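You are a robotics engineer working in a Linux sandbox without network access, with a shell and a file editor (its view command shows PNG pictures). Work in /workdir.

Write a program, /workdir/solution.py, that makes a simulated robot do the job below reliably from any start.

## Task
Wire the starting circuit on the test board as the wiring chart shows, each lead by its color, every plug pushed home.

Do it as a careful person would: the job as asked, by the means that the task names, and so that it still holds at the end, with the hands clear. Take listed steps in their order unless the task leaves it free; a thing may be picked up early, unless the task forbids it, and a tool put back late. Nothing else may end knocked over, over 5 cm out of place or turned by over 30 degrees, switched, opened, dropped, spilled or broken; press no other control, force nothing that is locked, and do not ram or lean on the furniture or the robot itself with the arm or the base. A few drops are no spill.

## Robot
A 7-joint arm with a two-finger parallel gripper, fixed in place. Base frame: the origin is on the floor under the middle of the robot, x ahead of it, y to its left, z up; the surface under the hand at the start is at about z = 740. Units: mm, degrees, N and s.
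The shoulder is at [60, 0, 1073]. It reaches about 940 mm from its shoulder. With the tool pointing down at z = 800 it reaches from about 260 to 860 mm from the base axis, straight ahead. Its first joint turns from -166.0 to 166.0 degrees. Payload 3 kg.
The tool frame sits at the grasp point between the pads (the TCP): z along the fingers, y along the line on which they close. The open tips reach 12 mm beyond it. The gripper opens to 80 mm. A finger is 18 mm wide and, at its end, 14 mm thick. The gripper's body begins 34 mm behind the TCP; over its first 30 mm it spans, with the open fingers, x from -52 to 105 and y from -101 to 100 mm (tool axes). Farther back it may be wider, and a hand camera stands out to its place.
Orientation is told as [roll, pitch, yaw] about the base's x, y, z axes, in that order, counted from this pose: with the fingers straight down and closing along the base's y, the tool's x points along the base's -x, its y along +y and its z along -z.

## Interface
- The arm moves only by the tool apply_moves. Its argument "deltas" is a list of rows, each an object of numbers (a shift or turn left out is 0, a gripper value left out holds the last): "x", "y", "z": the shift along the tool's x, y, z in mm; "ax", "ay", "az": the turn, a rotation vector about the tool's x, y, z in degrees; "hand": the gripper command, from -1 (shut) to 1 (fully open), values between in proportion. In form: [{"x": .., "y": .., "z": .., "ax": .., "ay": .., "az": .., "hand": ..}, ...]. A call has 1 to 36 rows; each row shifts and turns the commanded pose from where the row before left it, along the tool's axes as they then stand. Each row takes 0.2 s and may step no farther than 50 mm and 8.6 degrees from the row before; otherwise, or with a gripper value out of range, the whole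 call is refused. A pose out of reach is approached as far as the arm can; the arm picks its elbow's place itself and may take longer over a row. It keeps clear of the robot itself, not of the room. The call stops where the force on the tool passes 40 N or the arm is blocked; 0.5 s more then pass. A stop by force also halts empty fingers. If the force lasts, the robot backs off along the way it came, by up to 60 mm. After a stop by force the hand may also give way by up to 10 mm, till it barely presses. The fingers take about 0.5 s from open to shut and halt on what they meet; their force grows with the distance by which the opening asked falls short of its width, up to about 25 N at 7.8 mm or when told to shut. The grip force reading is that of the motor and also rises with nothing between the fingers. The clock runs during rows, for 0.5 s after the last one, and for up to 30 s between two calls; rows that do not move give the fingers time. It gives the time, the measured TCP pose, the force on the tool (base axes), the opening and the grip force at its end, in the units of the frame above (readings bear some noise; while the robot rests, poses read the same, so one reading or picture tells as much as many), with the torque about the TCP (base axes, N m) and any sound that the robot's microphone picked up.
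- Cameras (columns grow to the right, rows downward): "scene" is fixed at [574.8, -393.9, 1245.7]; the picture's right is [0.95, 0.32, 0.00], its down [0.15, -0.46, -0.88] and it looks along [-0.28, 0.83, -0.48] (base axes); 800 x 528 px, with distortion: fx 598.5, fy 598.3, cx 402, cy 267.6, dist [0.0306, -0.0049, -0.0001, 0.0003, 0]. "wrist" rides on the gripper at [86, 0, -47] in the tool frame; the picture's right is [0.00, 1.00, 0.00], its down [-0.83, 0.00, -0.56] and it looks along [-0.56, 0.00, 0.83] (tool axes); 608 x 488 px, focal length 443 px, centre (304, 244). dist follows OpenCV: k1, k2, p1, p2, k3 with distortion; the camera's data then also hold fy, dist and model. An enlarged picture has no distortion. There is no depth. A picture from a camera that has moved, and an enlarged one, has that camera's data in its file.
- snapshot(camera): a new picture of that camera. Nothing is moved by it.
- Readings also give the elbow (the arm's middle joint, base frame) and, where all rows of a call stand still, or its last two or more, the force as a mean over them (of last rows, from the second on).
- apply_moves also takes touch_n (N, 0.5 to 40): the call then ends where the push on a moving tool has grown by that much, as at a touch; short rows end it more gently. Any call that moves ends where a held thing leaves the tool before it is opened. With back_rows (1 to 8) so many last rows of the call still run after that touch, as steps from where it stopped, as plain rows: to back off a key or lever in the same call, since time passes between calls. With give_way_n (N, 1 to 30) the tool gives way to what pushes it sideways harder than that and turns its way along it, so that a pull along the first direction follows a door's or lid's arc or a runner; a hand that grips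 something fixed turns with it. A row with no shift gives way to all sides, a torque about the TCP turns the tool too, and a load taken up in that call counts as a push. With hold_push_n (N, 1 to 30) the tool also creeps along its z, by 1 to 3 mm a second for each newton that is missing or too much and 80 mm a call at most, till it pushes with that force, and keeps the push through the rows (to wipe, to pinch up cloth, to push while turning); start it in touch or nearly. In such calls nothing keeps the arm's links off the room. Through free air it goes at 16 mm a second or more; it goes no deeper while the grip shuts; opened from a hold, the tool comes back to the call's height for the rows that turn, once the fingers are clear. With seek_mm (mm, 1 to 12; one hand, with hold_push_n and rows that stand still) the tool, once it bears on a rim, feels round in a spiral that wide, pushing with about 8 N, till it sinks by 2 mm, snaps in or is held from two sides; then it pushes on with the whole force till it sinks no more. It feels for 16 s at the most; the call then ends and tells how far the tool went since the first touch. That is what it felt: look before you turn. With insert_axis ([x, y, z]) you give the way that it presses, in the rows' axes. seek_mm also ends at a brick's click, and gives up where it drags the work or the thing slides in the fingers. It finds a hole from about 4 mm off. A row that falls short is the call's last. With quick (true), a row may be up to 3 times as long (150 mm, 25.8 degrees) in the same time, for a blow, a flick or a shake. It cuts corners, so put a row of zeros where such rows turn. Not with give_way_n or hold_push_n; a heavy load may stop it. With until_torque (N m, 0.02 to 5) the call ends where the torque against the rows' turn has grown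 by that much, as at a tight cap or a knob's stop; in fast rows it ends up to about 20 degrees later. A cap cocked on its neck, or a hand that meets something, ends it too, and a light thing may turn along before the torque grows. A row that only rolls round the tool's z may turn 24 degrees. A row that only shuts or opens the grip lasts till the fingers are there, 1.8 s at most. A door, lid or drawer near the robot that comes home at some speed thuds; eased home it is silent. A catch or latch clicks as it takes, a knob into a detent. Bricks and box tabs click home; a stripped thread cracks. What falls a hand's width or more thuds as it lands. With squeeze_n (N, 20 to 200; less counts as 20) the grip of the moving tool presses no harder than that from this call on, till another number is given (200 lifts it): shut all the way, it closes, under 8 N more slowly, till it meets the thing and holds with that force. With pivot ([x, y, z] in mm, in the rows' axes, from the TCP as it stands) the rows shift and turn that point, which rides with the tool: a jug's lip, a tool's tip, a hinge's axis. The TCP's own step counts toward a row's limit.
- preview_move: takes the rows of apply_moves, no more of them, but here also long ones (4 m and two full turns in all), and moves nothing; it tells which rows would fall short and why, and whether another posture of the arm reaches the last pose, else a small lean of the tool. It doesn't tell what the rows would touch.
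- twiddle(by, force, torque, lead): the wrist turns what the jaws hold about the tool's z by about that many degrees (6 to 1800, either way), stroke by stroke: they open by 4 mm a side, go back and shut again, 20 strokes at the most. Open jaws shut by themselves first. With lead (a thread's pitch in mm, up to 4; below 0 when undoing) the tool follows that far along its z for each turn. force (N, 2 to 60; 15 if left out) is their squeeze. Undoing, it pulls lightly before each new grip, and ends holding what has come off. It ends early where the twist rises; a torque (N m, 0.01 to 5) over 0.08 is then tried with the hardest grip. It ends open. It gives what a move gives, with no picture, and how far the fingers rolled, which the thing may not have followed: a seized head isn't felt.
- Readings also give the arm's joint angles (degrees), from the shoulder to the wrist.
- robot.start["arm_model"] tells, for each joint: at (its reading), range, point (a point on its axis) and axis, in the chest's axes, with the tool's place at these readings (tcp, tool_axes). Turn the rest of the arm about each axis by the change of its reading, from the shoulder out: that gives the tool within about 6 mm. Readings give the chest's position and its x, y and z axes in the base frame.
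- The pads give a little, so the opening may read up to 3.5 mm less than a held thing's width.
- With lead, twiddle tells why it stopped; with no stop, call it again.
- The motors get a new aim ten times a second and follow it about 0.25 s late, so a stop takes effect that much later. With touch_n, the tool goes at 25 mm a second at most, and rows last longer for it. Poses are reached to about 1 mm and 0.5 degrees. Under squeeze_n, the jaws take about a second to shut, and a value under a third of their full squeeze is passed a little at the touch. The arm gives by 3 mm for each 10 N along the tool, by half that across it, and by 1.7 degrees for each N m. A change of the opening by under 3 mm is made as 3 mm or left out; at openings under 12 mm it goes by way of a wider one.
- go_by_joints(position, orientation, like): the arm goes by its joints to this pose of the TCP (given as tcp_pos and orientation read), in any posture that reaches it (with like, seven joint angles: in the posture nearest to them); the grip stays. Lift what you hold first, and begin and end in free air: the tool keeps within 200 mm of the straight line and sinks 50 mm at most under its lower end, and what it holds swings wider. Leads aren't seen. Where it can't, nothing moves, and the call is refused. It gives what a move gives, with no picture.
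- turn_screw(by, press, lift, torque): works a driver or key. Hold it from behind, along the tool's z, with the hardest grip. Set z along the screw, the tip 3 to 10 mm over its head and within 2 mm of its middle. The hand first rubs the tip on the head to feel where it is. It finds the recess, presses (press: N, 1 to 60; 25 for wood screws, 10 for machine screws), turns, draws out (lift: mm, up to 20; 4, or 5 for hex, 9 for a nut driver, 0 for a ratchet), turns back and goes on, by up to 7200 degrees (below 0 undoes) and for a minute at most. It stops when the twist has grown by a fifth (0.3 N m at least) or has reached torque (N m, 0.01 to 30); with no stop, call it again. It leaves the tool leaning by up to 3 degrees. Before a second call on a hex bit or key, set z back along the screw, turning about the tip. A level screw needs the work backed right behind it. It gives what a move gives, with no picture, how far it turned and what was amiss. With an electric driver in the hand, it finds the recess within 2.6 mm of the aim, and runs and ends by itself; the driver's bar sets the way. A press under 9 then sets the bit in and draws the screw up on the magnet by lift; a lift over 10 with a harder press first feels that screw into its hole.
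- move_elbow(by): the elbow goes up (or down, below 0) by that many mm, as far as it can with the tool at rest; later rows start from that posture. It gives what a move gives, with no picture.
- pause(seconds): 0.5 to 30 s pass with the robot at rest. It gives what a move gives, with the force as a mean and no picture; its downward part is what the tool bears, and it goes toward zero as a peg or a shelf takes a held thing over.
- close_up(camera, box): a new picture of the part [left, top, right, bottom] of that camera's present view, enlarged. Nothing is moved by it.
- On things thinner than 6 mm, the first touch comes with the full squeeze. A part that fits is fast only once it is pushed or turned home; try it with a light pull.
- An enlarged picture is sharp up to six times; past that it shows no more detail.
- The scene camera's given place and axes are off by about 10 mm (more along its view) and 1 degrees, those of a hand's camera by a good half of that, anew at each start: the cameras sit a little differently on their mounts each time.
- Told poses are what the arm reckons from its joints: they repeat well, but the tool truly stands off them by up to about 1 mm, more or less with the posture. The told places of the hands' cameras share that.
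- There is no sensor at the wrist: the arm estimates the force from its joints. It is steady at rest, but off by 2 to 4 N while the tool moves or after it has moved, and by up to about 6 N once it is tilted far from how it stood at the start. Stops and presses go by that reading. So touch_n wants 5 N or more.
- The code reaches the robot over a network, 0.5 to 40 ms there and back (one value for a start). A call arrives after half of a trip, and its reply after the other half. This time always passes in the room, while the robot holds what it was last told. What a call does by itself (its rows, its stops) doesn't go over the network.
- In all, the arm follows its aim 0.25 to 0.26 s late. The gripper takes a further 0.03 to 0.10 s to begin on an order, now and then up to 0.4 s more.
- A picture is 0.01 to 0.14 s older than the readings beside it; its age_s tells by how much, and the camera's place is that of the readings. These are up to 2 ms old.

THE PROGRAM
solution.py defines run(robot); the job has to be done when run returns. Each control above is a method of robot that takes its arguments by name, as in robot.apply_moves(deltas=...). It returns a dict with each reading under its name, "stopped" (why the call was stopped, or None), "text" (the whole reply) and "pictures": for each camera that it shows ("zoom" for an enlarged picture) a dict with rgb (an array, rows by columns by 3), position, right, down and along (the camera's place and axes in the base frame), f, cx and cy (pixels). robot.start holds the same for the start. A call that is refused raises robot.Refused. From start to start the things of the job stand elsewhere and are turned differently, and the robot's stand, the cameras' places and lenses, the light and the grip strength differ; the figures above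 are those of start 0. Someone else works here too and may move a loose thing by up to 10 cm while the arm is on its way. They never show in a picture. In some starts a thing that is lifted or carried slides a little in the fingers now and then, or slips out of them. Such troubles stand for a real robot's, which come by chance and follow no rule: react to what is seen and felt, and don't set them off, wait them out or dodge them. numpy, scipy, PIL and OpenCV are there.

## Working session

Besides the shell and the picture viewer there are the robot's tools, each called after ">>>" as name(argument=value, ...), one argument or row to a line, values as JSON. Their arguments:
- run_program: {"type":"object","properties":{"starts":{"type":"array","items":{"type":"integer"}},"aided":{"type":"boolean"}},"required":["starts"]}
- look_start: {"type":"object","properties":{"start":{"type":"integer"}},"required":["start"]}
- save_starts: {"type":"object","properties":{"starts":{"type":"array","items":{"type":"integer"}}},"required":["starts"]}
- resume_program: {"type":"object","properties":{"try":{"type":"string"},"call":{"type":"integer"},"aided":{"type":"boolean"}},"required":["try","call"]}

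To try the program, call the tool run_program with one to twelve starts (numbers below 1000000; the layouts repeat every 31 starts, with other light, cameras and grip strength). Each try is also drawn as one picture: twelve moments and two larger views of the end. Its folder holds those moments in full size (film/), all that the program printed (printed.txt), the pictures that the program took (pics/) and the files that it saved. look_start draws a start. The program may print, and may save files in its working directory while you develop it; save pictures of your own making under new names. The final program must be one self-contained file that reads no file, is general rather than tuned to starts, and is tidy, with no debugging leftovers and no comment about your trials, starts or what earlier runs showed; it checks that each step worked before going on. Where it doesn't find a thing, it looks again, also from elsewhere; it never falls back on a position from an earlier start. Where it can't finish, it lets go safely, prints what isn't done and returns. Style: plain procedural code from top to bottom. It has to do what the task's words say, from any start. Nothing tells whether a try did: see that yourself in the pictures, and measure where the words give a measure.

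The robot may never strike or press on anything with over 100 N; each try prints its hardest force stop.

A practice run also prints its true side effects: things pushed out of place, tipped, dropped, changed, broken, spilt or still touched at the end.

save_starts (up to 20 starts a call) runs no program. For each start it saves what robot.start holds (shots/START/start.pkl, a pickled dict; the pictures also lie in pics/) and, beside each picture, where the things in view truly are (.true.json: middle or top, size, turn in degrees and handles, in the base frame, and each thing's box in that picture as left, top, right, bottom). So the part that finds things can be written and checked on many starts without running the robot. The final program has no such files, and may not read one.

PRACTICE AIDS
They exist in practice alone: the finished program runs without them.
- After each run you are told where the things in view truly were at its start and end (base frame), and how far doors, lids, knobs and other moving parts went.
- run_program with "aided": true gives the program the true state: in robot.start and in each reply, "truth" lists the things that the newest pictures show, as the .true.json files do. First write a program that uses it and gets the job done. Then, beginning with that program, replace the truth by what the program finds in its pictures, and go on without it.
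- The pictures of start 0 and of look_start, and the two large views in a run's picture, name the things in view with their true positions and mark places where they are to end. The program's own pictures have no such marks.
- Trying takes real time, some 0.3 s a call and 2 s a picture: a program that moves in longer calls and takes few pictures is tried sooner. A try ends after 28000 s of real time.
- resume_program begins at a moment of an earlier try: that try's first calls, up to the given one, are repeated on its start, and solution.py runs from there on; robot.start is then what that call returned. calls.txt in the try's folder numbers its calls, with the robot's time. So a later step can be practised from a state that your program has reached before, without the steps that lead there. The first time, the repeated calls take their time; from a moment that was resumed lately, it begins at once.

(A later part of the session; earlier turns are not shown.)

```bash
cd /workdir && cat src/80_check.py && cat src/90*.py
```

```text
# ---------------------------------------------------------------- checking the board

def socket_views(job):
    """For each socket that was filled, enlarged slanting views of it from several sides."""
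    views = {name: [] for name in job["seated"]}
    for side in (-140, -90, -40, 30, 100):
        swing = wrap(job["board"][3] + side - bearing(job["board"]) - 180, 45)
        goals = (viewpoint(job, from_board(job["board"], [0, 0, 50]), 310, swing, tilt) for tilt in (-15, -8, 0))
        goal = next((goal for goal in goals if min(room_at(job, fixed_solids(job), *goal, 80)) > 8), None)
        if goal is None or not travel(job, goal, opening=80):
            continue
        whole = photograph(job)
        for name in views:
            pixel = project(whole, from_board(job["board"], SOCKETS[name]) + 18 * UP)
            if np.all((pixel > [61, 49]) & (pixel < [547, 439])):
                views[name].append(photograph(job, [*(pixel - [60, 48]), *(pixel + [60, 48])], steady=True))
                dbg("   zoom", name, side, DBG["n"])  # DBG
    return views


def standing_outline(eye, foot, yaw):
    """Points on the outline of an upright plug's body as eye sees it, and their outward directions."""
    axes, half, points, normals = spin(yaw), np.array([4.5, 4.5, BODY / 2 - 1.5]), [], []
    sight = (eye - foot - BODY / 2 * UP) @ axes
    for edge, one, other in ((0, 1, 2), (1, 2, 0), (2, 0, 1)):
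        for side in (-1, 1):
            middle = np.zeros(3)
            middle[[one, other]] = side * np.sign(sight[[one, other]]) * [1, -1] * half[[one, other]]
            normal = np.cross(np.eye(3)[edge], sight)
            normal *= np.sign(normal @ middle) / np.linalg.norm(normal)
            points += [middle + 1.5 * normal + share * half[edge] * np.eye(3)[edge] for share in np.linspace(-1, 1, 10)]
            normals += [normal] * 10
    return foot + BODY / 2 * UP + np.array(points) @ axes.T, np.array(normals) @ axes.T


def fit_standing(job, socket, views):
    """How the plug in a socket stands: (how sharply its outline shows, its height above home, its yaw)."""
    foot = from_board(job["board"], SOCKETS[socket])
    images = [cv2.GaussianBlur(log_colours(view), (0, 0), 1.2) for view in views]

    def scores(poses):
        """A pose is the shift of the body's foot, its yaw, and how far its top leans along x and y."""
        yaws, which = np.unique(poses[:, 3], return_inverse=True)
        total = -0.02 * (poses[:, :2] ** 2).sum(1)
        for view, image in zip(views, images):
            outlines = np.array([standing_outline(view["eye"], foot, yaw) for yaw in yaws])
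            points, normals = outlines[which, 0], outlines[which, 1]
            points += poses[:, None, :3] + (points[..., 2:] - foot[2]) / BODY * (poses[:, None, 4:] @ np.eye(3)[:2])
            steps = np.linalg.norm(edge_steps(view, image, points, normals, 0.35), axis=2)
            total += np.sqrt(np.minimum(steps / 0.6, 1.0)).mean(1) / len(views)
        return total

    leans = [(0, 0)] + [0.9 * toward(turn)[:2] for turn in range(0, 360, 60)]
    levels = [np.array([(0, 0, height, yaw, *lean) for yaw in range(0, 90, 6) for lean in leans])
              for height in np.arange(-1, 12, 0.5)]
    starts = np.array([poses[scores(poses).argmax()] for poses in levels])
    score, pose = climb_best(scores, starts, 4, [0.3, 0.3, 0.3, 3, 0.4, 0.4], 8)
    return score, pose[2], pose[3]


def cable_side(job, socket, views):
    """The bearing from a socket at which the views best show a cable passing under the foot of its plug."""
    along = np.linspace(-20, 20, 21)
    shapes = np.array([np.column_stack([gap - bend * along ** 2, along, 0.3 + slope * along + sag * along ** 2])
                       for gap in (4.5, 6.5) for bend in (0, 0.012, 0.024)
                       for slope in (-0.3, -0.15, 0, 0.15, 0.3) for sag in (0.005, 0.015, 0.03)])
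    lines = from_board(job["board"], SOCKETS[socket]) + [shapes @ spin(side).T for side in range(0, 360, 10)]
    hues = np.array([np.subtract(tone, 0.9 * np.mean(tone)) for name, tone in COLOURS.items() if name != "black"])
    total = 0.0
    for view in views:
        image = cv2.GaussianBlur(log_colours(view), (0, 0), 1.2) @ hues.T / np.linalg.norm(hues, axis=1)
        normals = np.cross(np.gradient(lines, axis=2), lines - view["eye"])
        normals /= np.linalg.norm(normals, axis=3, keepdims=True)
        steps = [edge_steps(view, image, lines + 1.9 * outward, outward, 1.9) for outward in (normals, -normals)]
        total += ramp(np.minimum(*steps), 0.1, 0.6).mean(2)
    dbg("cable side", socket, total.max((1, 2)).argmax() * 10 - job["board"][3], total.max() / len(views))  # DBG
    return 10.0 * total.max((1, 2)).argmax()


def plan_press(job, socket, yaw, side):
    """The goals by which the fingers come to a seated plug from above.  If a side is given and there is room,
    their tips go down astride of the plug and sweep toward that side, which pushes a cable out from under it."""
    solids = fixed_solids(dict(job, seated=[name for name in job["seated"] if name != socket]))
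    mouth, options = from_board(job["board"], SOCKETS[socket]), []
    for heading in yaw + np.arange(0, 360, 6):
        options.append(([(mouth + (BODY + 1) * UP, heading, 0.0)], -0.1 * abs(wrap(4 * (heading - yaw))) / 4))
        askew = 90 if side is None else wrap(2 * (heading - side)) / 2
        if abs(askew) < 50:
            sweep = [(mouth + ahead * toward(side + askew) + height * UP, heading, 0.0)
                     for ahead, height in ((-19, BODY + 1), (-19, 12.5), (3, 12.5), (1, 19))]
            options.append((sweep, 30 - 0.2 * abs(askew)))

    def value(goals, liking):
        fingers, hand, margin = np.min([room_at(job, solids, *goal, 23) for goal in goals], axis=0)
        room = min(2 * fingers, hand, margin - 3, 14)
        return room + 0.05 * min(hand, margin, 40) + (liking if room > 1 else min(liking, 0))

    dbg("from above", socket, [(len(o[0]), round(wrap(o[0][0][1] - job["board"][3])), round(value(*o), 1)) for o in sorted(options, key=lambda o: -value(*o))[:3]])  # DBG
    return max(options, key=lambda option: value(*option))[0]


def press(job, goals):
    """Grips a seated plug and pushes it home; gives how far it sank, or None if there is no plug."""
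    sunk = PIN
    if travel(job, raised(goals[0], 120), opening=22) and move(job, goals[0], step=8):
        for leg in np.diff([goal[0] for goal in goals], axis=0):
            shift(job, leg, step=1.5, touch_n=25)
        if settle(job, goals[-1], 3.0):
            set_grip(job, 0)
            sunk = push_further(job) if holding(job) else None
        dbg("pressed", sunk, job["reading"]["grip_width"])  # DBG
    let_go(job)
    return sunk


def check_board(job):
    """Looks at every plug that was put in, presses those that stand high and strikes off those that are out.

    Gives the sockets whose plugs it could not confirm to be home.
    """
    pressed, doubtful = {}, []
    for veer in (0, 0, 30, -30, 15, -15, None):
        job["popped"], views = False, socket_views(job)
        seen = {name: fit_standing(job, name, views[name]) if views[name] else (0.0, 0.0, 0.0) for name in views}
        clear = {name: height for name, (score, height, _) in seen.items() if score > 0.65}
        level = np.clip(np.percentile(list(clear.values()) or [0], 35), -0.2, 0.6)
        dbg_truth(job, True); dbg("check", level, {name: "%.2f %.1f" % (score, height - level) for name, (score, height, _) in seen.items()})  # DBG
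        firm = [name for name, sunk in pressed.items() if sunk < 1.5]
        doubtful = [name for name in seen
                    if (clear[name] - level > (1.4 if name in firm else 1.0) if name in clear else name not in firm)]
        if not doubtful or veer is None:
            break
        for name in doubtful:
            yaw = seen[name][2] if name in clear else job["seated"][name]
            side = cable_side(job, name, views[name]) + veer if name in pressed and name in clear else None
            pressed[name] = press(job, plan_press(job, name, yaw, side))
            if pressed[name] is None:
                del job["seated"][name], pressed[name]
    return doubtful

# ---------------------------------------------------------------- the job

def new_job(robot):
    """What is known of the robot and the room; the board, the chart and the circuit are added once found."""
    start = robot.start
    job = {
        "robot": robot, "reading": start,
        "heard": "", "popped": False,  # sounds since the last push began; whether a plug was heard to come out
        "mount": np.zeros(6),  # correction to the wrist camera's place
        "offsets": [],  # how far off the fingers' middle each held plug was seen
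        "map": {name: np.zeros(MAP.shape[:2], bool) for name in ("wood", *COLOURS)},
        "top": np.zeros(MAP.shape[:2], bool),  # cells of the map where the bench top has been seen
        "loose": {colour: [] for colour in COLOURS},  # plugs on the bench
        "seated": {},  # filled sockets, each with the hand's heading there
        "balked": [], "failed": [],  # headings and lanes that did not work, each with its socket
        "missed": [], "tried": [], "lane": None,  # for the lead at hand: missed grips, spots used, and its lane
    }
    job["shoulder"] = np.add(start["chest position"], start["arm_model"]["point"][0])
    job["limits"] = np.array(start["arm_model"]["range"])
    position, axes = tool_pose(job)
    wrist = start["pictures"]["wrist"]
    job["eye"], job["gaze"] = axes.T @ (wrist["position"] - position), axes.T @ wrist["along"]
    return job


def wire_all(job):
    """Wires lead after lead and checks the board; gives the sockets whose plugs may not be home."""
    for station in from_board(job["board"], STATIONS[:3]):
        view = look_down(job, station, 450)
        if view is not None:
            map_bench(job, view, bench_maps(job, view))
    failures, doubtful = dict.fromkeys(COLOURS, 0), None
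    for _ in range(20):
        todo = [colour for colour in job["circuit"] if empty_sockets(job, colour) and failures[colour] < 3]
        if todo and not job["popped"]:
            colour, doubtful = min(todo, key=failures.get), None
            wire(job, colour)
            failures[colour] += bool(empty_sockets(job, colour)) and not job["popped"]
        elif doubtful is None or job["popped"]:
            doubtful = check_board(job)
        else:
            break
    return list(job["seated"]) if doubtful is None else doubtful


def run(robot):
    job = new_job(robot)
    if not (locate_board(job) and locate_chart(job)):
        print("Nothing is wired: the board or the chart was not found.")
        return
    doubtful = wire_all(job)
    state = tool_state(job)
    rise(job, headed_like(state, np.append(state[0][:2], job["board"][2] + 340), 0.0))
    dbg_scene(job, "end")  # DBG
    empty = [name for name in SOCKETS if name not in job["seated"]]
    if empty or doubtful:
        print("Not done. Empty sockets:", ", ".join(empty) or "none")
        print("Plugs that may not be home:", ", ".join(doubtful) or "none")
    else:
        print("All five leads are wired and every plug is home.")
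```

```bash
cd /workdir && grep -n -E "zoom BRAKE OUT|check |cable side|from above|pressed|pop" runs/069_start146/log.txt | cut -c1-330
```

```text
777:   zoom BRAKE OUT -140 75
802:   zoom BRAKE OUT -90 86
826:   zoom BRAKE OUT -40 97
851:   zoom BRAKE OUT 30 108
875:   zoom BRAKE OUT 100 119
886:check 0.01 {'BRAKE IN': '0.77 1.1', 'KEY S': '0.71 0.9', 'SOLENOID COIL': '0.79 -0.0', 'BLADE OUT': '0.87 0.4', 'BRAKE OUT': '0.86 2.2', 'BLADE IN': '0.89 2.2', 'KEY B': '0.85 -0.3', 'BATTERY +': '0.83 -0.2', 'SOLENOID GND': '0.79 0.2', 'BATTERY -': '0.80 -0.2'}
887:from above BRAKE IN [(1, -69, np.float64(15.2)), (1, -159, np.float64(14.9)), (1, 21, np.float64(14.9))]
897:pressed 0.4 11.3
900:from above BRAKE OUT [(1, -54, np.float64(15.2)), (1, -144, np.float64(14.8)), (1, 36, np.float64(14.8))]
910:pressed 0.9 11.3
913:from above BLADE IN [(1, -4, np.float64(15.2)), (1, 86, np.float64(15.2)), (1, -94, np.float64(15.2))]
925:pressed 2.2 12.0
941:   zoom BRAKE OUT -140 130
966:   zoom BRAKE OUT -90 141
990:   zoom BRAKE OUT -40 152
1015:   zoom BRAKE OUT 30 163
1042:   zoom BRAKE OUT 100 174
1053:check 0.34 {'BRAKE IN': '0.77 0.1', 'KEY S': '0.72 0.7', 'SOLENOID COIL': '0.79 -0.0', 'BLADE OUT': '0.87 0.0', 'BRAKE OUT': '0.87 2.2', 'BLADE IN': '0.83 0.0', 'KEY B': '0.86 -0.4', 'BATTERY +': '0.85 -0.3', 'SOLENOID GND': '0.78 0.1', 'BATTERY -': '0.80 -0.5'}
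1054:cable side BRAKE OUT 344.91 0.26
1055:from above BRAKE OUT [(4, 167, np.float64(34.0)), (4, -13, np.float64(34.0)), (4, 161, np.float64(33.6))]
1071:pressed 0.7 11.5
1087:   zoom BRAKE OUT -140 185
1112:   zoom BRAKE OUT -90 196
1136:   zoom BRAKE OUT -40 207
1161:   zoom BRAKE OUT 30 218
1188:   zoom BRAKE OUT 100 229
1199:check 0.09 {'BRAKE IN': '0.77 0.2', 'KEY S': '0.71 0.9', 'SOLENOID COIL': '0.78 0.1', 'BLADE OUT': '0.87 0.1', 'BRAKE OUT': '0.85 3.5', 'BLADE IN': '0.82 0.2', 'KEY B': '0.84 -0.4', 'BATTERY +': '0.84 -0.2', 'SOLENOID GND': '0.78 -0.0', 'BATTERY -': '0.80 -0.5'}
1200:cable side BRAKE OUT 354.91 0.3
1201:from above BRAKE OUT [(4, -157, np.float64(32.2)), (4, 23, np.float64(32.2)), (4, -163, np.float64(31.0))]
1216:pressed 0.7 15.9
1232:   zoom BRAKE OUT -140 240
1257:   zoom BRAKE OUT -90 251
1281:   zoom BRAKE OUT -40 262
1306:   zoom BRAKE OUT 30 273
1331:   zoom BRAKE OUT 100 284
1342:check 0.28 {'BRAKE IN': '0.74 0.3', 'KEY S': '0.72 0.8', 'SOLENOID COIL': '0.79 0.2', 'BLADE OUT': '0.87 0.2', 'BRAKE OUT': '0.86 3.1', 'BLADE IN': '0.82 -0.0', 'KEY B': '0.84 -0.4', 'BATTERY +': '0.84 -0.4', 'SOLENOID GND': '0.76 0.0', 'BATTERY -': '0.80 -0.2'}
1343:cable side BRAKE OUT 294.91 0.33
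1344:from above BRAKE OUT [(4, -121, np.float64(29.3)), (4, 59, np.float64(29.3)), (4, -115, np.float64(29.2))]
1359:pressed 1.0 11.5
1376:   zoom BRAKE OUT -140 295
1400:   zoom BRAKE OUT -90 306
1425:   zoom BRAKE OUT -40 317
1450:   zoom BRAKE OUT 30 328
1475:   zoom BRAKE OUT 100 339
1486:check 0.34 {'BRAKE IN': '0.76 0.4', 'KEY S': '0.72 0.7', 'SOLENOID COIL': '0.83 0.0', 'BLADE OUT': '0.88 0.0', 'BRAKE OUT': '0.87 2.9', 'BLADE IN': '0.82 0.0', 'KEY B': '0.82 -0.7', 'BATTERY +': '0.86 -0.5', 'SOLENOID GND': '0.79 0.1', 'BATTERY -': '0.78 -0.3'}
1487:cable side BRAKE OUT 274.91 0.3
1488:from above BRAKE OUT [(4, 65, np.float64(24.2)), (4, -115, np.float64(24.2)), (4, 155, np.float64(23.9))]
1502:pressed 1.1 11.5
1519:   zoom BRAKE OUT -140 350
1544:   zoom BRAKE OUT -90 361
1568:   zoom BRAKE OUT -40 372
1593:   zoom BRAKE OUT 30 383
1620:   zoom BRAKE OUT 100 394
1631:check 0.16 {'BRAKE IN': '0.75 0.2', 'KEY S': '0.71 0.8', 'SOLENOID COIL': '0.81 0.0', 'BLADE OUT': '0.86 0.2', 'BRAKE OUT': '0.87 2.5', 'BLADE IN': '0.79 0.4', 'KEY B': '0.82 -0.4', 'BATTERY +': '0.83 -0.3', 'SOLENOID GND': '0.79 -0.0', 'BATTERY -': '0.78 -0.4'}
1632:cable side BRAKE OUT 314.91 0.3
1633:from above BRAKE OUT [(4, 159, np.float64(26.7)), (4, -21, np.float64(26.7)), (4, 165, np.float64(25.5))]
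1643:   mv t=1543.9 n=1 [135.8, -41.0, 67.0] sw -94 tilt 0 F [5.8, 1.5, -3.0] w 14.0 [33, 15, -2, 148, 3, 17, 96] pop stopped in row 1: the force on the tool passed its limit at 40 N (the readings are from af
1647:further 0.1        snap                                                                                                                                                                                                           pop   
1648:pressed 0.1 13.8
1664:   zoom BRAKE OUT -140 405
1689:   zoom BRAKE OUT -90 416
1713:   zoom BRAKE OUT -40 427
1738:   zoom BRAKE OUT 30 438
1763:   zoom BRAKE OUT 100 449
1774:check -0.16 {'BRAKE IN': '0.77 0.7', 'KEY S': '0.72 1.0', 'SOLENOID COIL': '0.81 0.4', 'BLADE OUT': '0.85 0.6', 'BRAKE OUT': '0.65 -0.3', 'BLADE IN': '0.82 -0.2', 'KEY B': '0.85 -0.2', 'BATTERY +': '0.84 -0.0', 'SOLENOID GND': '0.81 0.5', 'BATTERY -': '0.79 0.0'}
```

```bash
cd /workdir && cat src/70_act.py
```

```text
# ---------------------------------------------------------------- taking and laying down

def holding(job):
    return 8.5 < job["reading"]["grip_width"] < 17.5


def settle(job, goal, step=10.0):
    """Moves to goal and takes out what is left of the arm's error."""
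    arrived = move(job, goal, step=step)
    for _ in range(2):
        if arrived and np.linalg.norm(goal[0] - tool_pose(job)[0]) > 0.5:
            arrived = move(job, goal)
    return arrived


def two_views(job, pose, opening):
    """Views from a place beside pose and from pose, where the hand then is; None if it cannot get there."""
    sides = [(pose[0] + side * toward(pose[1] + 90) + 20 * UP, *pose[1:]) for side in (-55, 55)]
    side = max(sides, key=lambda side: min(room_at(job, fixed_solids(job), *side, opening)))
    if not travel(job, side, opening=opening):
        return None
    first = photograph(job)
    return [first, photograph(job)] if move(job, pose) else None


def look_closely(job, colour, plug, pose, opening):
    """Measures a plug from close by; None if it no longer lies there."""
    views = two_views(job, pose, opening)
    if views is None:
        return None
    near = [seen for seen in find_plugs(job, views[1], bench_maps(job, views[1]), colour, plug, 30)
            if np.linalg.norm(seen[:3] - plug[:3]) < 14 and abs(wrap(seen[3] - plug[3])) < 20]
    if not near:
        dbg("take: not seen")  # DBG
        return None
    score, fitted = fit_plug(views, near[0])
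    dbg("   close", score, to_board(job["board"], fitted[:3]), wrap(fitted[3] - job["board"][3]), "rise", fitted[4])  # DBG
    if "truth" in job["robot"].start:  # DBG
        T = min((x for x in job["robot"].snapshot(camera="wrist")["truth"] if "plug" in x["name"]), key=lambda x: np.linalg.norm(x["centre"] - fitted[:3]))  # DBG
        dbg("   true ", (T["centre"] - fitted[:3]) @ spin(fitted[3]), T["centre"][2], T.get("tilt"), T.get("foot_top_z"))  # DBG
    fitted[4] *= abs(fitted[4]) > 3
    resting = job["board"][2] + 6 - 0.21 * min(fitted[4], 0)
    fitted[2] = max(resting, fitted[2] - 1)
    return fitted if score > 0.35 else near[0]


def take(job, colour, plug, grip=PLUGGING):
    """Grips a plug; gives the grasp, or None."""
    found = look_closely(job, colour, plug, look_pose(grasp_of(job, plug, grip)), 26)
    if found is not None:
        grasp = grasp_of(job, found, grip)
        if move(job, raised(grasp, 22)) and move(job, raised(grasp, 5), step=6) and settle(job, grasp, 2.0):
            set_grip(job, 0)
            if holding(job):
                job["loose"][colour] = [old for old in job["loose"][colour] if np.linalg.norm(old[:3] - plug[:3]) > 8]
                return grasp
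        dbg("take: missed", job["reading"]["grip_width"])  # DBG
        set_grip(job, 26)
        shift(job, 40 * UP)
    job["missed"].append((plug[:3], grip))
    return None


def take_cable(job, colour):
    """Grips a lead by a clear stretch of its cable; gives the grip, or None."""
    for (rough, grip), _ in zip(cable_grasps(job, colour), range(4)):
        job["missed"].append((rough[:3], grip))
        views = two_views(job, look_pose(grasp_of(job, rough, grip)), 26)
        score, stretch = fit_cable(job, views, colour, rough) if views else (0.0, None)
        dbg("cable", score, stretch, grip)  # DBG
        if score > 0.4:
            grasp = raised(grasp_of(job, stretch, grip), -4)
            if move(job, raised(grasp, 22), opening=14) and move(job, grasp, step=5) and 1.5 < set_grip(job, 0) < 24:
                return squared(grip)
            set_grip(job, 26)
            shift(job, 40 * UP)
    return None


def put_down(job, place):
    """Lowers the held plug to place, or until it bears, and lets go."""
    if move(job, raised(place, 12), step=15):
        move(job, raised(place, 0.5), step=3, touch_n=8)
    set_grip(job, 24)
    shift(job, 50 * UP, step=15)


def shift_plug(job, colour, plug, grip, spot):
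    """Lays a plug at another spot of the bench."""
    job["tried"].append(spot[:3])
    start, place = take(job, colour, plug, grip), grasp_of(job, spot, squared(grip))
    if start is not None:
        line = to_board(job["board"], np.linspace(start[0], place[0], 30))
        height = 130 if inside(PLATE, line, 45).any() else 35
        move(job, raised(start, height), raised(place, height), step=20)
        put_down(job, place)
        job["loose"][colour].append(spot)


def hang(job):
    """Lifts the held plug till its whole lead hangs clear."""
    position, heading, tilt = tool_state(job)
    swing = swing_of(position, heading, tilt)
    top = np.append(position[:2], job["board"][2] + HANG) - 0.8 * tilt * toward(heading)
    top[:2] *= min(1.0, 620 / np.linalg.norm(top[:2]))
    midway = swung(top - (HANG - 250) * UP, swing, 0.2 * tilt)
    return move(job, (position + 50 * UP, heading, tilt), midway, swung(top, swing, 0), step=25)


def lay_lead(job, hover, lane):
    """Lands the hanging plug in a lane and goes on to above hover.  The hand comes down on its camera side
    of the socket if there is room, so that it pushes a cable that arches over the socket to its other side."""
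    ways = ([headed_like(hover, np.append(hover[0][:2], job["board"][2] + 200) + back * toward(hover[1]), -10),
             headed_like(hover, hover[0] + 45 * UP + back * toward(hover[1]), -30)] for back in (60, 40, 20, 0))
    way = next((way for way in ways if min(min(room_at(job, fixed_solids(job), *goal, 12)) for goal in way) > 8), [])
    dbg("way", [to_board(job["board"], goal[0]).round().tolist() for goal in way])  # DBG
    return carry(job, landing_pose(job, hover, lane)) and move(job, *way, raised(hover, 45), step=15)


def arch(job, grasp, socket, hover, veer):
    """Goals from a grasp to above hover.  The plug rises far out, turned by veer about the socket of its lead,
    so that the cable is lifted rather than dragged under the board's fittings; then it passes high over that socket."""
    anchor = from_board(job["board"], SOCKETS[socket])
    root, out = anchor + 40 * UP, toward(bearing(grasp[0] - anchor) + veer)
    radius, swing = TETHER - 35, swing_of(*grasp)
    far = np.append(anchor[:2], job["board"][2]) + np.clip(np.linalg.norm((grasp[0] - anchor)[:2]), 215, 260) * out
    rising = [swung(far + 70 * UP, swing, 40), swung(far + 190 * UP, swing, 28)]
    span = min(np.linalg.norm((hover[0] - anchor)[:2]), 0.9 * radius)
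    top = np.append(hover[0][:2], root[2] + np.sqrt(radius ** 2 - span ** 2))
    return [raised(grasp, 30), *[goal for goal in rising if min(room_at(job, fixed_solids(job), *goal, 12)) > 4],
            swung(root + (radius + 20) * 0.707 * (out + UP), swing, 15), swung(root + radius * UP, swing, 0),
            headed_like(hover, top, 0)]


def carry_over(job, grasp, socket, hover):
    """Carries a lead's second plug to above hover, and tries to one side and the other if the cable catches.

    Gives the way that it took, or None with the plug back above the grasp.
    """
    for veer in (0, -35, 35):
        way = arch(job, grasp, socket, hover, veer)
        if move(job, *way[:-1], step=22, touch_n=14):
            return way if move(job, way[-1], step=22) else None
        dbg("snag", veer)  # DBG
        dbg_scene(job, "snag")  # DBG
        below = [goal for goal in way[1:-1] if goal[0][2] < tool_pose(job)[0][2] - 10]
        if not holding(job) or not move(job, *below[::-1], way[0], step=22):
            break
    return None


# ---------------------------------------------------------------- plugging in

IN_HAND = [244, 278, 404, 438]  # the part of the wrist picture that shows a held plug


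def push(job, home, rim):
    """Pushes the pin down, and once it is in the hole rocks the plug upright wherever it jams.

    Ends with the load taken off: (snapped, depth reached).
    """
    def depth():
        return home[0][2] + PIN - tool_pose(job)[0][2]

    job["heard"], asked, goal = "", depth(), rim + 4
    side, sides, sway = (tool_pose(job)[0] - home[0]) @ toward(home[1]), [0.5, 3.0, -2.0, 5.0, -4.0, 0.5], 0.0
    for count in range(12):
        done = shift(job, (asked - goal) * UP + sway * toward(home[1]), step=2)
        asked, sway = goal if done else depth(), 0.0
        jammed = asked - depth() > 3
        dbg("   step", (tool_pose(job)[0] - home[0]) @ toward(home[1]), depth(), asked)  # DBG
        on_rim = depth() < rim + (2.3 if count else 0.6)
        if "snap" in job["heard"] or not done or depth() > PIN + 4 or on_rim or jammed and not sides:
            break
        if jammed and count:
            sway = sides.pop(0) - side
            side += sway
        goal = rim + 6 if depth() < rim + 2.3 else depth() + 5.5 + 0.2 * count
    reached = depth()
    dbg("probe", (tool_pose(job)[0] - home[0]) @ spin(tool_state(job)[1]), "asked", asked, job["heard"], job["reading"]["force"])  # DBG
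    shift(job, max(0.0, asked - reached) * UP, step=3)
    return "snap" in job["heard"], reached


def push_further(job):
    """Pushes the held plug down until it stops, takes the load off and gives how far it sank."""
    start, asked, sunk = tool_pose(job)[0][2], 0.0, 0.0
    while asked - sunk < 5.5 and sunk < PIN and shift(job, (asked - sunk - 7.5) * UP, step=1.5):
        asked, sunk = sunk + 7.5, start - tool_pose(job)[0][2]
    shift(job, max(0.0, asked - sunk) * UP, step=3)
    dbg("further", sunk, job["heard"])  # DBG
    return sunk


def wiggle(job, socket):
    """Frees a pin that has wedged in its hole: pushes on it while the hand leans to and fro about it."""
    start = tool_pose(job)[0][2]
    if shift(job, -6.5 * UP, step=2):
        position, axes = tool_pose(job)
        pin = axes.T @ (from_board(job["board"], SOCKETS[socket]) - 5 * UP - position)
        if send(job, [{"ay": turn} for turn in (-2, -2, 0, 2, 2, 2, 2, 0, -2, -2)], pivot=pin.tolist()):
            shift(job, max(0.0, 6.5 - start + tool_pose(job)[0][2]) * UP, step=3)
    dbg("regrip", start - tool_pose(job)[0][2])  # DBG


def push_home(job, socket, heading, hold):
    """Feels for the hole, each miss ruling out the places near it, and pushes the plug in until it snaps."""
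    home, misses = seat_pose(job, socket, heading, hold), []
    along, across = np.meshgrid(np.arange(-12, 9.1, 0.25), np.arange(-3.5, 3.6, 0.25))
    holes = home[0] + along[..., None] * toward(heading) + across[..., None] * toward(heading + 90)
    belief = np.exp(-0.5 * ((along + 0.6 + 0.45 * hold[3]) / 1.6) ** 2)
    belief += 0.2 * np.exp(-0.5 * ((along + 0.9 + 0.2 * hold[3]) / 3.6) ** 2)
    belief *= np.exp(-0.5 * (across / 0.6) ** 2) + 0.15 * np.exp(-0.5 * (across / 1.5) ** 2)
    for _ in range(10):
        aim = holes.reshape(-1, 3)[cv2.GaussianBlur(belief, (0, 0), 3.5).argmax()]
        if not settle(job, (aim + (PIN + 2.5) * UP, *home[1:])) or not holding(job):
            return False
        snapped, depth = push(job, home, min(misses, default=0.3 + 0.005 * hold[3] ** 2))
        if not snapped and depth > 7:
            wiggle(job, socket)
        if holding(job) and (snapped or depth > 7):
            push_further(job)
        if snapped or depth > 5:
            return "snap" in job["heard"]
        misses.append(depth)
        miss = np.linalg.norm((holes - tool_pose(job)[0])[..., :2], axis=2)
        belief = cv2.GaussianBlur(belief * (0.03 + ramp(miss, 1.0, 2.0)), (0, 0), 1.0)
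        shift(job, max(1.0, depth + 2.5) * UP, step=5)
    return False


def insert(job, socket, heading):
    """From above a socket, sees how the plug sits in the fingers and pushes it home; else it comes back up."""
    hover = seat_pose(job, socket, heading, NOMINAL_HOLD, HOVER)
    high = fit_hold(photograph(job, IN_HAND))
    dbg("high", *high)  # DBG
    if move(job, hover, step=15) and holding(job):
        low = fit_hold(photograph(job, IN_HAND))
        score, hold = high if high[0] > low[0] + 0.03 and low[0] < 0.94 else low
        dbg("hold", score, hold, "low", *low)  # DBG
        dbg_scene(job, "hover " + socket)  # DBG
        if score > 0.7 and hold[0] > 15.5:
            # The fingers centre a plug, so the sideways offset that all holds share is the camera's.
            job["offsets"].append(hold[1])
            if push_home(job, socket, heading, hold - [0, np.median(job["offsets"]), 0, 0]):
                job["seated"][socket] = heading
                return True
    if holding(job):
        shift(job, (hover[0][2] - tool_pose(job)[0][2]) * UP, step=6)
    else:
        let_go(job)
    return False


def escapes(job, pose):
    """Ways out of a cable that has caught the hand on its way up from pose, the likeliest first.

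    A level pull tells of a loop round the camera, which stays behind if the hand rises away from it;
    a downward pull tells of a cable over the back of the hand, which slides off if the hand leans forward.
    """
    def at(ahead, aside, up, tilt):
        return swung(pose[0] + spin(pose[1]) @ [ahead, aside, up], swing_of(*pose), tilt)

    away = [[at(10, 0, 55, -48), at(-50, aside, 85, -48)] for aside in (0, 40, -40)]
    leaning = [[at(ahead, aside, 60, 45)] for ahead, aside in ((80, 0), (60, 50), (60, -50))]
    first, second = (away, leaning) if (toward(pose[1]) - UP) @ job["reading"]["force"] < 0 else (leaning, away)
    return first[:2] + second + first[2:]


def let_go(job):
    """Opens and draws the hand back, out from under the cable, before it rises; it feels for a cable that catches."""
    def lift_off(goal):
        height = max(goal[0][2], job["board"][2] + CRUISE + 30)
        top = headed_like(goal, np.append(goal[0][:2], height), max(goal[2], -20))
        return move(job, goal, top, step=12, touch_n=9) or not job["reading"]["stopped"]

    set_grip(job, 23)
    pose, back = tool_state(job), -tool_pose(job)[1][:, 2]
    backed = [(pose[0] + length * back, *pose[1:]) for length in (125, 105, 85, 60, 35)]
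    chart = [chart_solid(job["chart"])]
    if lift_off(next((goal for goal in backed[:3] if min(room_at(job, chart, *goal, 23)) > 8), backed[3])):
        return
    for way in escapes(job, pose):
        dbg("hooked", to_board(job["board"], way[-1][0]), way[-1][2]); dbg_scene(job, "hooked")  # DBG
        move(job, backed[-1], step=6, touch_n=20)
        if move(job, *way, step=6, touch_n=14) and lift_off(way[-1]):
            return
    dbg("stuck"); dbg_scene(job, "stuck")  # DBG
    for _ in range(4):
        if shift(job, (job["board"][2] + HANG - tool_pose(job)[0][2]) * UP, step=5, touch_n=30):
            break


def lay_aside(job, colour, grip, near):
    """Lays the lead in the hand out straight on a free part of the bench."""
    job["loose"][colour] = []
    plan = plan_laying(job, colour, grip, near)
    dbg("aside", grip, plan and (to_board(job["board"], plan[1][:3]).round().tolist(), round(wrap(plan[1][3] - job["board"][3]))))  # DBG
    if plan is None:
        shift(job, (job["board"][2] + 15 - tool_pose(job)[0][2]) * UP, step=5, touch_n=8)
        let_go(job)
        return
    landing, spot = plan
    job["tried"].append(spot[:3])
    job["loose"][colour], place = [spot], grasp_of(job, spot, grip)
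    if hang(job) and carry(job, landing):
        move(job, raised(place, 80), step=18)
    put_down(job, raised(place, 2))


def clear_lead(job, colour, seen):
    """Takes a loose lead in any way there is room for, and lays it where a plug can be taken for plugging in."""
    plate = [board_solid(job["board"], PLATE)]
    for plug, _ in sorted(seen, key=lambda sight: (sight[1] >= CLUTTER, -distance_to(plate, sight[0][None, :3])[0])):
        for grip in usable_grips(job, plug, MOVING, -1.0)[:1]:
            if take(job, colour, plug, grip):
                lay_aside(job, colour, squared(grip), plug[:3])
            return True
    grip = take_cable(job, colour)
    if grip:
        lay_aside(job, colour, grip, tool_pose(job)[0])
    return grip is not None


def seat_first(job, colour, plan):
    """Plugs in the held plug of a lead that is free at its other end, and leaves that end in its lane."""
    socket, heading, lane = plan
    dbg("plan", socket, heading - job["board"][3], lane - job["board"][3])  # DBG
    spot = lane_spot(job, socket, lane, LANE)
    job["loose"][colour], job["lane"] = [spot], lane
    hover = seat_pose(job, socket, heading, NOMINAL_HOLD, HOVER)
    if hang(job) and lay_lead(job, hover, lane) and insert(job, socket, heading):
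        let_go(job)
    elif holding(job):
        job["balked"].append((socket, heading))
        lay_aside(job, colour, PLUGGING, spot[:3])


def seat_second(job, colour, plug, anchor):
    """Plugs in the free plug of a lead whose other plug is seated; if that fails, lays it back."""
    socket = next(name for name in job["circuit"][colour] if name != anchor)
    values = heading_values(job, socket, job["seated"])
    grasp = take(job, colour, plug) if values else None
    if grasp is None:
        return
    # The cable falls away from the hand, and is out of the way in front of the board.
    onward = bearing(np.subtract(SOCKETS[socket], SOCKETS[anchor]))
    behind = 4 * toward(job["board"][3] + 90) + 2 * toward(job["board"][3] + onward)
    heading, job["lane"] = max(values, key=lambda heading: values[heading] + behind @ toward(heading)), None
    dbg("plan", socket, heading - job["board"][3], values[heading])  # DBG
    hover = seat_pose(job, socket, heading, NOMINAL_HOLD, HOVER)
    way = carry_over(job, grasp, anchor, hover)
    if way:
        raise_elbow(job)
        if move(job, raised(hover, 45), step=22) and insert(job, socket, heading):
            let_go(job)
            dbg_scene(job, "done")  # DBG
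        elif holding(job):
            job["balked"].append((socket, heading))
            move(job, raised(hover, 45), *way[::-1], step=22)
    if socket not in job["seated"] and holding(job):
        put_down(job, raised(grasp, 2))
        job["loose"][colour] = [plug]


def unplug(job, socket):
    """Pulls a seated plug out, gripped as for plugging in; True if the hand then holds it."""
    values, before = heading_values(job, socket, job["seated"]), job["seated"][socket]
    heading = max(values, key=lambda heading: values[heading] - 0.05 * abs(wrap(heading - before)), default=before)
    seat = seat_pose(job, socket, heading, NOMINAL_HOLD)
    behind = seat[0] - 60 * attitude(*seat[1:])[:, 2], *seat[1:]
    if travel(job, headed_like(seat, seat[0] + 200 * UP, -10), opening=27):
        raise_elbow(job)
        if move(job, behind, step=15) and move(job, seat, step=8):
            set_grip(job, 0)
            if holding(job) and shift(job, HOVER * UP, step=4) and holding(job):
                del job["seated"][socket]
                job["popped"] = False
                return True
    job["balked"].append((socket, heading))
    let_go(job)
    return False


def start_over(job, colour, socket):
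    """Pulls a lead's only seated plug out and lays the lead anew."""
    dbg("unplug", socket)  # DBG
    if unplug(job, socket):
        job["failed"] += [] if job["lane"] is None else [(socket, job["lane"])]
        plan = plan_lead(job, colour)
        if plan:
            seat_first(job, colour, plan)
        else:
            lay_aside(job, colour, PLUGGING, tool_pose(job)[0])


def empty_sockets(job, colour):
    return [name for name in job["circuit"][colour] if name not in job["seated"]]


def wire(job, colour):
    """Plugs in both ends of a lead, looking afresh before each step; stops early if a plug is heard to pop out."""
    job["tried"], job["missed"], job["lane"], stalled = [], [], None, 0
    for _ in range(12):
        empty = empty_sockets(job, colour)
        if not empty or job["popped"]:
            return
        anchor = next((name for name in job["circuit"][colour] if name not in empty), None)
        goal = from_board(job["board"], SOCKETS[empty[0]])
        seen = survey(job, colour, len(empty))
        seen.sort(key=lambda sight: sight[1] + 0.02 * np.linalg.norm(sight[0][:3] - goal))
        dbg("== wire", colour, empty, [round(way) for _, way in seen], "t", job["reading"]["t"])  # DBG
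        ready = [plug for plug, blocked in seen if blocked < CLUTTER and usable_grips(job, plug, [PLUGGING])]
        stalled = stalled + 1 if anchor else 0
        if anchor and ready and stalled < 6:
            seat_second(job, colour, ready[0], anchor)
        elif anchor:
            plan = plan_shift(job, seen[0][0], anchor) if seen and stalled < 4 else None
            dbg("shift", plan and (to_board(job["board"], seen[0][0][:3]).round().tolist(), round(wrap(seen[0][0][3] - job["board"][3])), plan[0], to_board(job["board"], plan[1][:3]).round().tolist(), round(wrap(plan[1][3] - job["board"][3]))))  # DBG
            if plan:
                shift_plug(job, colour, seen[0][0], *plan)
            else:
                start_over(job, colour, anchor)
                stalled = 0
        elif ready:
            plan = plan_lead(job, colour)
            if plan is None:
                return
            if take(job, colour, ready[0]):
                seat_first(job, colour, plan)
        elif not clear_lead(job, colour, seen):
            return
```

```bash
cd /workdir && cat src/10_head.py src/40_arm.py; cat tools.py
```

```text
"""Wires the starting circuit on the test board.

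The wrist camera measures the board and reads the wiring chart.  Each plug is taken
from the bench with the hand leaning over its cable, turned upright, and pushed into
its socket until it snaps.  At the end every plug is looked at, and pressed or put in
again if it is not home.  Units: mm, degrees, N.

Board frame: origin on the bench under the middle of the board, u along the
board (left to right on the chart), v toward the chart, z up.
The hand's attitude is a heading (where its camera side points) and a tilt
about the closing line (above 0: camera side raised).  A goal or pose of the hand
is (position, heading, tilt).
"""
from contextlib import suppress

import cv2
import numpy as np
from scipy.optimize import least_squares, linear_sum_assignment
from scipy.spatial.transform import Rotation

# The board: socket mouths, in the order of wiring, and solid parts as (u0, u1, v0, v1, top).
SOCKETS = {
    "BRAKE IN": (91, -45, 43.5), "KEY S": (-91, -45, 43.5),
    "BLADE OUT": (21, -45, 43.5), "SOLENOID COIL": (54, 45, 49.5),
    "BLADE IN": (-21, -45, 43.5), "BRAKE OUT": (133, -45, 43.5),
    "KEY B": (-133, -45, 43.5), "BATTERY +": (-116, 45, 65.5),
    "SOLENOID GND": (96, 45, 49.5), "BATTERY -": (-74, 45, 65.5),
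}
PLATE = (-170, 170, -90, 90, 12)
DARK_BLOCKS = [(-142, -47, 23, 70, 64), (36, 115, 25, 68, 48), (-37, 37, -64, -21, 42)]
GREY_BLOCKS = [(-149, -75, -64, -21, 42), (75, 149, -64, -21, 42)]
FITTINGS = [(115, 149, 28, 63, 47), (149, 162, 33, 58, 35), (-122, -102, -93, -64, 38),
            (-13, 13, -86, -64, 40), (103, 121, -85, -64, 36)]
BENCH_Z = 740.0

# The chart's face: its width, and (v, z) of its foot and top in its own frame.
CHART_WIDTH = 420.0
CHART_FACE = ((-96, 0), (55, 263))
# The leads' colours as the chart prints them: the logs of red, green and blue over those of its grey boxes.
COLOURS = {"white": (0.25, 0.25, 0.25), "black": (-1.0, -1.0, -1.0), "red": (0.25, -0.95, -1.0),
           "green": (-0.8, 0.0, -0.85), "yellow": (0.35, 0.2, -0.9)}

BODY, PIN = 26.0, 14.0  # lengths of a plug's body and pin

LANE = 255.0  # how far from the first socket a lead's free plug is laid
HANG = 440.0  # height of the TCP over the bench at which a lead hangs clear
TETHER = 275.0  # how far a plug may go from the other one once that is seated

LEAN = 49.0  # tilt at which a plug is taken for plugging in
PLUGGING = (0, LEAN)  # a grip is the hand's turn from the pin's heading, and its tilt
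MOVING = [(turn + skew, tilt)  # grips for laying a lead elsewhere
          for skew, tilt in ((0, 0), (0, 22), (-18, 0), (18, 0), (0, -20), (0, 36), (-18, 22), (18, 22))
          for turn in (0, 180)]
GRIP_BACK, GRIP_RISE = 6.0, 9.5  # for plugging in, the TCP lies so far behind the body's middle and above it
CLUTTER = 15.0  # area of cables beside a plug from which on the fingers might pinch one
HOVER = 40.0  # height of a plug's body over its socket before it is put in
CRUISE = 245.0  # height of the TCP over the bench at which the empty hand travels

UP = np.array([0.0, 0.0, 1.0])
TOOL_DOWN = np.diag([-1.0, 1.0, -1.0])


# ---------------------------------------------------------------- the arm and its clearance

def swing_of(position, heading, tilt):
    """Heading counted from the way back to the robot, in the turn that the wrist allows."""
    return wrap(heading - bearing(position) - 180.0, 45.0 - 0.9 * tilt)


def swung(position, swing, tilt):
    """The goal with that swing, as far as the last joint allows it."""
    return position, bearing(position) + 180 + np.clip(swing, -104 - 1.35 * tilt, 198 - 0.8 * tilt), tilt


def headed_like(goal, position, tilt):
    """The goal at position with the heading of another, as far as the last joint allows it."""
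    return swung(position, swing_of(*goal) + wrap(bearing(goal[0]) - bearing(position)), tilt)


def angle_about(axis, start, end):
    return np.degrees(np.arctan2(np.cross(start, end) @ axis, start @ end))


def posture(job, position, heading, tilt):
    """The elbow-up posture for a pose: joint angles, their margin to limits and a straight wrist, and the forearm."""
    x, _, z = attitude(heading, tilt).T
    out, leaning = toward(bearing(position - job["shoulder"])), abs(tilt) > 20
    forearm = out - UP
    for _ in range(6):
        offset = forearm if leaning else out
        offset = offset - (offset @ z) * z
        offset /= np.linalg.norm(offset)
        wrist = position - 207 * z - 88 * offset - job["shoulder"]
        reach, out = np.linalg.norm(wrist), toward(bearing(wrist))
        if reach > 715:
            return np.zeros(7), -1.0, np.array([position, position])
        upper = np.arccos(wrist[2] / reach) - np.arccos((326.6 ** 2 + reach ** 2 - 392.8 ** 2) / (2 * 326.6 * reach))
        elbow = 326.6 * (np.sin(upper) * out + np.cos(upper) * UP)
        lower = np.degrees(np.arctan2((wrist - elbow) @ out, (wrist - elbow)[2])) + 12.1
        forearm = np.sin(np.radians(lower)) * out + np.cos(np.radians(lower)) * UP
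    lean = np.degrees(upper) - 14.6
    hinge = np.cross(offset, z)
    joints = np.array([bearing(out), lean, 0, lower - lean, angle_about(forearm, np.cross(UP, out), hinge),
                       angle_about(hinge, forearm, z), wrap(angle_about(z, -offset, x), -45)])
    low, high = job["limits"].T
    margin = min((joints - low).min(), (high - joints).min(), joints[3] - 25, 2 * (joints[5] - 10) if leaning else 90)
    return joints, margin, np.linspace(wrist, elbow, 8) + job["shoulder"]


def prism(outline, y0, y1, pitch=7.0):
    """Points on a solid of the hand: an outline in the tool's x-z plane, drawn along y."""
    outline = np.array(outline, float)
    edge = np.vstack([np.linspace(a, b, int(np.linalg.norm(b - a) / pitch) + 1, endpoint=False)
                      for a, b in zip(outline, np.roll(outline, -1, 0))])
    return np.array([(x, y, z) for y in np.linspace(y0, y1, int((y1 - y0) / pitch) + 2) for x, z in edge])


HAND = np.vstack([
    prism([(-20, -34), (20, -34), (30, -100), (-30, -100)], -102, 102),
    prism([(-52, -46), (-30, -46), (-30, -86), (-52, -86)], -18, 18),
    prism([(96, -50), (115, -75), (92, -90), (74, -65)], -15, 15),
    prism([(80, -72), (88, -84), (30, -108), (28, -94)], -7, 7),
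    prism([(-36, -100), (36, -100), (36, -168), (-36, -168)], -94, 105, 12),
    prism([(-48, -108), (48, -108), (50, -285), (-50, -285)], -45, 45, 14)])


def finger_points(opening):
    inner = opening / 2
    finger = np.vstack([prism([(-9, 12), (9, 12), (9, -8), (-9, -8)], inner, inner + 14, 4),
                        prism([(-10, -22), (10, -22), (10, -34), (-10, -34)], inner + 13, inner + 27, 5)])
    return np.vstack([finger, finger * [1, -1, 1]])


def board_solid(board, box):
    """A box of the board frame as a solid: (middle, axes, half sizes)."""
    middle = from_board(board, [(box[0] + box[1]) / 2, (box[2] + box[3]) / 2, box[4] / 2])
    return middle, spin(board[3]), np.array([box[1] - box[0], box[3] - box[2], box[4]]) / 2


def chart_solid(chart):
    foot, top = np.array(CHART_FACE, float)
    slope = np.append(0.0, top - foot) / np.linalg.norm(top - foot)
    axes = spin(chart[3]) @ np.column_stack([[1, 0, 0], np.cross(slope, [1, 0, 0]), slope])
    middle = from_board(chart, np.append(0.0, (foot + top) / 2)) + 10 * axes[:, 1]
    return middle, axes, np.array([CHART_WIDTH / 2 + 8, 18, np.linalg.norm(top - foot) / 2 + 8])


def distance_to(solids, points):
    """Distance of each point from the nearest solid, below 0 inside one."""
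    nearest = np.full(len(points), np.inf)
    for middle, axes, half in solids:
        over = np.abs((points - middle) @ axes) - half
        nearest = np.minimum(nearest, np.linalg.norm(np.maximum(over, 0), axis=1) + np.minimum(over.max(1), 0))
    return nearest


def fixed_solids(job):
    boxes = [PLATE] + DARK_BLOCKS + GREY_BLOCKS + FITTINGS
    for u, v, z in (SOCKETS[name] for name in job["seated"]):
        boxes.append((u - 7, u + 7, v - 7, v + 7, z + 26))
        boxes.append((u - 3, u + 3, v - 3, v + 3, z + 38))
    return [board_solid(job["board"], box) for box in boxes] + [chart_solid(job["chart"])]


def room_at(job, solids, position, heading, tilt, opening):
    """Clearance of the fingers, clearance of the hand and arm, and the joints' margin at a pose."""
    axes = attitude(heading, tilt)
    _, margin, forearm = posture(job, position, heading, tilt)
    links = min(distance_to(solids, forearm).min(), forearm[:, 2].min() - job["board"][2]) - 80
    hand = distance_to(solids, HAND @ axes.T + position).min()
    return distance_to(solids, finger_points(opening) @ axes.T + position).min(), min(hand, links), margin


# ---------------------------------------------------------------- moving

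def tool_pose(job):
    reading = job["reading"]
    return (np.array(reading["tcp_pos"], float),
            Rotation.from_euler("xyz", reading["orientation"], degrees=True).as_matrix() @ TOOL_DOWN)


def tool_state(job):
    """The present position, heading and tilt."""
    position, axes = tool_pose(job)
    return position, bearing(axes[:, 1]) + 90, np.degrees(np.arctan2(axes[2, 0], -axes[2, 2]))


def rows_through(position, axes, poses):
    rows = []
    for next_position, next_axes in poses:
        turn = Rotation.from_matrix(axes.T @ next_axes).as_rotvec(degrees=True)
        count = int(np.linalg.norm(turn) / 8.4) + 1
        for _ in range(count):
            step = axes.T @ (next_position - position) / count
            rows.append(dict(zip(("x", "y", "z", "ax", "ay", "az"), map(float, [*step, *turn / count]))))
            axes = axes @ turned(turn / count)
        position = next_position
    return rows


def path_through(state, goals, step):
    """States, a row apart, from state through the goals; the heading keeps within the last joint's turn."""
    path = []
    for goal in goals:
        start = np.array([*state[0], swing_of(*state), state[2]])
        change = np.array([*goal[0], swing_of(*goal), goal[2]]) - start
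        sweep = abs(change[3] + wrap(bearing(goal[0]) - bearing(state[0])))
        count = int(max(np.linalg.norm(change[:3]) / step, np.hypot(sweep, change[4]) / min(step / 2, 6.5))) + 1
        for point in start + np.outer(np.arange(1, count + 1) / count, change):
            path.append((point[:3], bearing(point) + 180 + point[3], point[4]))
        state = goal
    return path


def send(job, rows, **options):
    """Runs rows and notes what was heard; True if all of them ran."""
    if dbg_drop(job, rows, options): return False  # DBG
    for first in range(0, len(rows), 36):
        try:
            job["reading"] = job["robot"].apply_moves(deltas=rows[first:first + 36], **options)
        except job["robot"].Refused:
            dbg("REFUSED", rows[first:first + 36])  # DBG
            return False
        job["heard"] += " " + str(job["reading"].get("heard", ""))
        job["popped"] |= "pop" in str(job["reading"].get("heard", ""))
        dbg_move(job, rows[first:first + 36], options)  # DBG
        if job["reading"]["stopped"]:
            return False
    return True


def rows_to(job, goals, step=35.0):
    path = path_through(tool_state(job), goals, step)
    return rows_through(*tool_pose(job), [(p, attitude(heading, tilt)) for p, heading, tilt in path])


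def move(job, *goals, step=35.0, opening=None, **options):
    """Moves through goals, each (position, heading, tilt); True on arrival."""
    rows = rows_to(job, goals, step)
    if opening is not None:
        rows[0]["hand"] = opening / 40.0 - 1.0
    return send(job, rows, **options) and np.linalg.norm(tool_pose(job)[0] - goals[-1][0]) < 8


def shift(job, vector, step=35.0, **options):
    """Shifts the commanded pose, whatever load the tool bears."""
    count = int(np.linalg.norm(vector) / step) + 1
    row = dict(zip("xyz", map(float, tool_pose(job)[1].T @ vector / count)))
    return send(job, [row] * count, **options)


def set_grip(job, opening):
    """Sets the opening, again if a stop by force has halted the fingers."""
    for _ in range(2):
        if send(job, [{"hand": opening / 40.0 - 1.0}]):
            break
    return job["reading"]["grip_width"]


def raise_elbow(job):
    if abs(job["reading"]["joint angles"][2]) > 15:
        with suppress(job["robot"].Refused):
            job["reading"] = job["robot"].move_elbow(by=300)
        dbg_move(job, [], {})  # DBG


def rise(job, goal):
    """Moves up to goal; where the arm is too folded or too stretched for that, it makes room as well."""
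    outward = toward(bearing(goal[0])) * (100 if np.linalg.norm(goal[0][:2]) < 550 else -60)
    return move(job, goal, step=25) or move(job, headed_like(goal, goal[0] + outward, 0.0), step=25)


def travel(job, goal, opening=None):
    """Takes the empty hand to goal: up, across above the leads and the chart, and down."""
    position, heading, tilt = tool_state(job)
    if np.linalg.norm((goal[0] - position)[:2]) < 25 and max(abs(wrap(goal[1] - heading)), abs(goal[2] - tilt)) < 15:
        return move(job, goal, opening=opening)
    height = BENCH_Z + (CRUISE if "chart" in job else 340)
    while True:
        start = (np.append(position[:2], max(position[2], height)), heading, tilt)
        end = (np.append(goal[0][:2], max(goal[0][2], height)), *goal[1:])
        if height >= BENCH_Z + 340 or all(
                distance_to([chart_solid(job["chart"])], HAND @ attitude(h, t).T + p).min() > 25
                for p, h, t in path_through(start, [end], 35.0)):
            break
        height += 40
    risen = rise(job, start)
    raise_elbow(job)
    if not risen or abs(job["reading"]["joint angles"][2]) > 35:
        reset_posture(job, end)
    if not move(job, end, opening=opening) and not reset_posture(job, end):
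        return False
    return move(job, goal)


def reset_posture(job, goal):
    """Goes by the joints to the elbow-up posture of a pose high over the bench."""
    position = np.append(goal[0][:2], max(goal[0][2], BENCH_Z + 380))
    shift(job, UP * max(0.0, BENCH_Z + 380 - tool_pose(job)[0][2]))
    angles = Rotation.from_matrix(attitude(*goal[1:]) @ TOOL_DOWN).as_euler("xyz", degrees=True)
    try:
        job["reading"] = job["robot"].go_by_joints(position=position.tolist(), orientation=angles.tolist(),
                                                   like=posture(job, position, *goal[1:])[0].tolist())
    except job["robot"].Refused:
        return False
    return not job["reading"]["stopped"] and move(job, goal)


def carry(job, goal):
    """Takes a hanging lead to goal in stages, with the elbow kept up."""
    for stage in path_through(tool_state(job), [goal], 22)[13:-5:14] + [goal]:
        if not move(job, stage, step=22):
            return False
        raise_elbow(job)
    if abs(job["reading"]["joint angles"][2]) > 70 and not reset_posture(job, goal):
        return False
    job["reading"] = job["robot"].pause(seconds=1.5)
    return True


def photograph(job, box=None, steady=False):
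    """A view of the wrist camera, enlarged if a box is given."""
    if not steady:
        job["reading"] = job["robot"].pause(seconds=0.5)
    if box is None:
        picture = job["robot"].snapshot(camera="wrist")["pictures"]["wrist"]
    else:
        picture = job["robot"].close_up(camera="wrist", box=[int(edge) for edge in box])["pictures"]["zoom"]
    dbg_picture(job, picture)  # DBG
    return make_view(dict(picture, tool=tool_pose(job), opening=job["reading"]["grip_width"]), job["mount"])


def viewpoint(job, target, distance, swing=0.0, tilt=34.0):
    """The goal at which the wrist camera looks at target from that distance."""
    heading = bearing(target) + 180 + swing
    return target - attitude(heading, tilt) @ (job["eye"] + distance * job["gaze"]), heading, tilt


def look_down(job, target, distance):
    """A view of target from above and from the robot's side of the bench, or None."""
    swing = wrap(job["board"][3] + 90 - bearing(target))
    for tilt in (30, 15, 0, -15):
        goal = viewpoint(job, target, distance, swing, tilt)
        if posture(job, *goal)[1] > 15 and travel(job, goal, opening=80):
            return photograph(job)
    return None

import cv2, numpy as np, pickle, json, glob, sys
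def montage(ims, cols, out, w=None):
    if w: ims=[cv2.resize(i,(w,int(i.shape[0]*w/i.shape[1])),interpolation=cv2.INTER_AREA) for i in ims]
    H=max(i.shape[0] for i in ims); W=max(i.shape[1] for i in ims)
    rows=(len(ims)+cols-1)//cols
    M=np.zeros((rows*H,cols*W,3),np.uint8)
    for k,i in enumerate(ims):
        if i.ndim==2: i=cv2.cvtColor(i,cv2.COLOR_GRAY2BGR)
        M[k//cols*H:k//cols*H+i.shape[0],k%cols*W:k%cols*W+i.shape[1]]=i
    cv2.imwrite(out,M)
```

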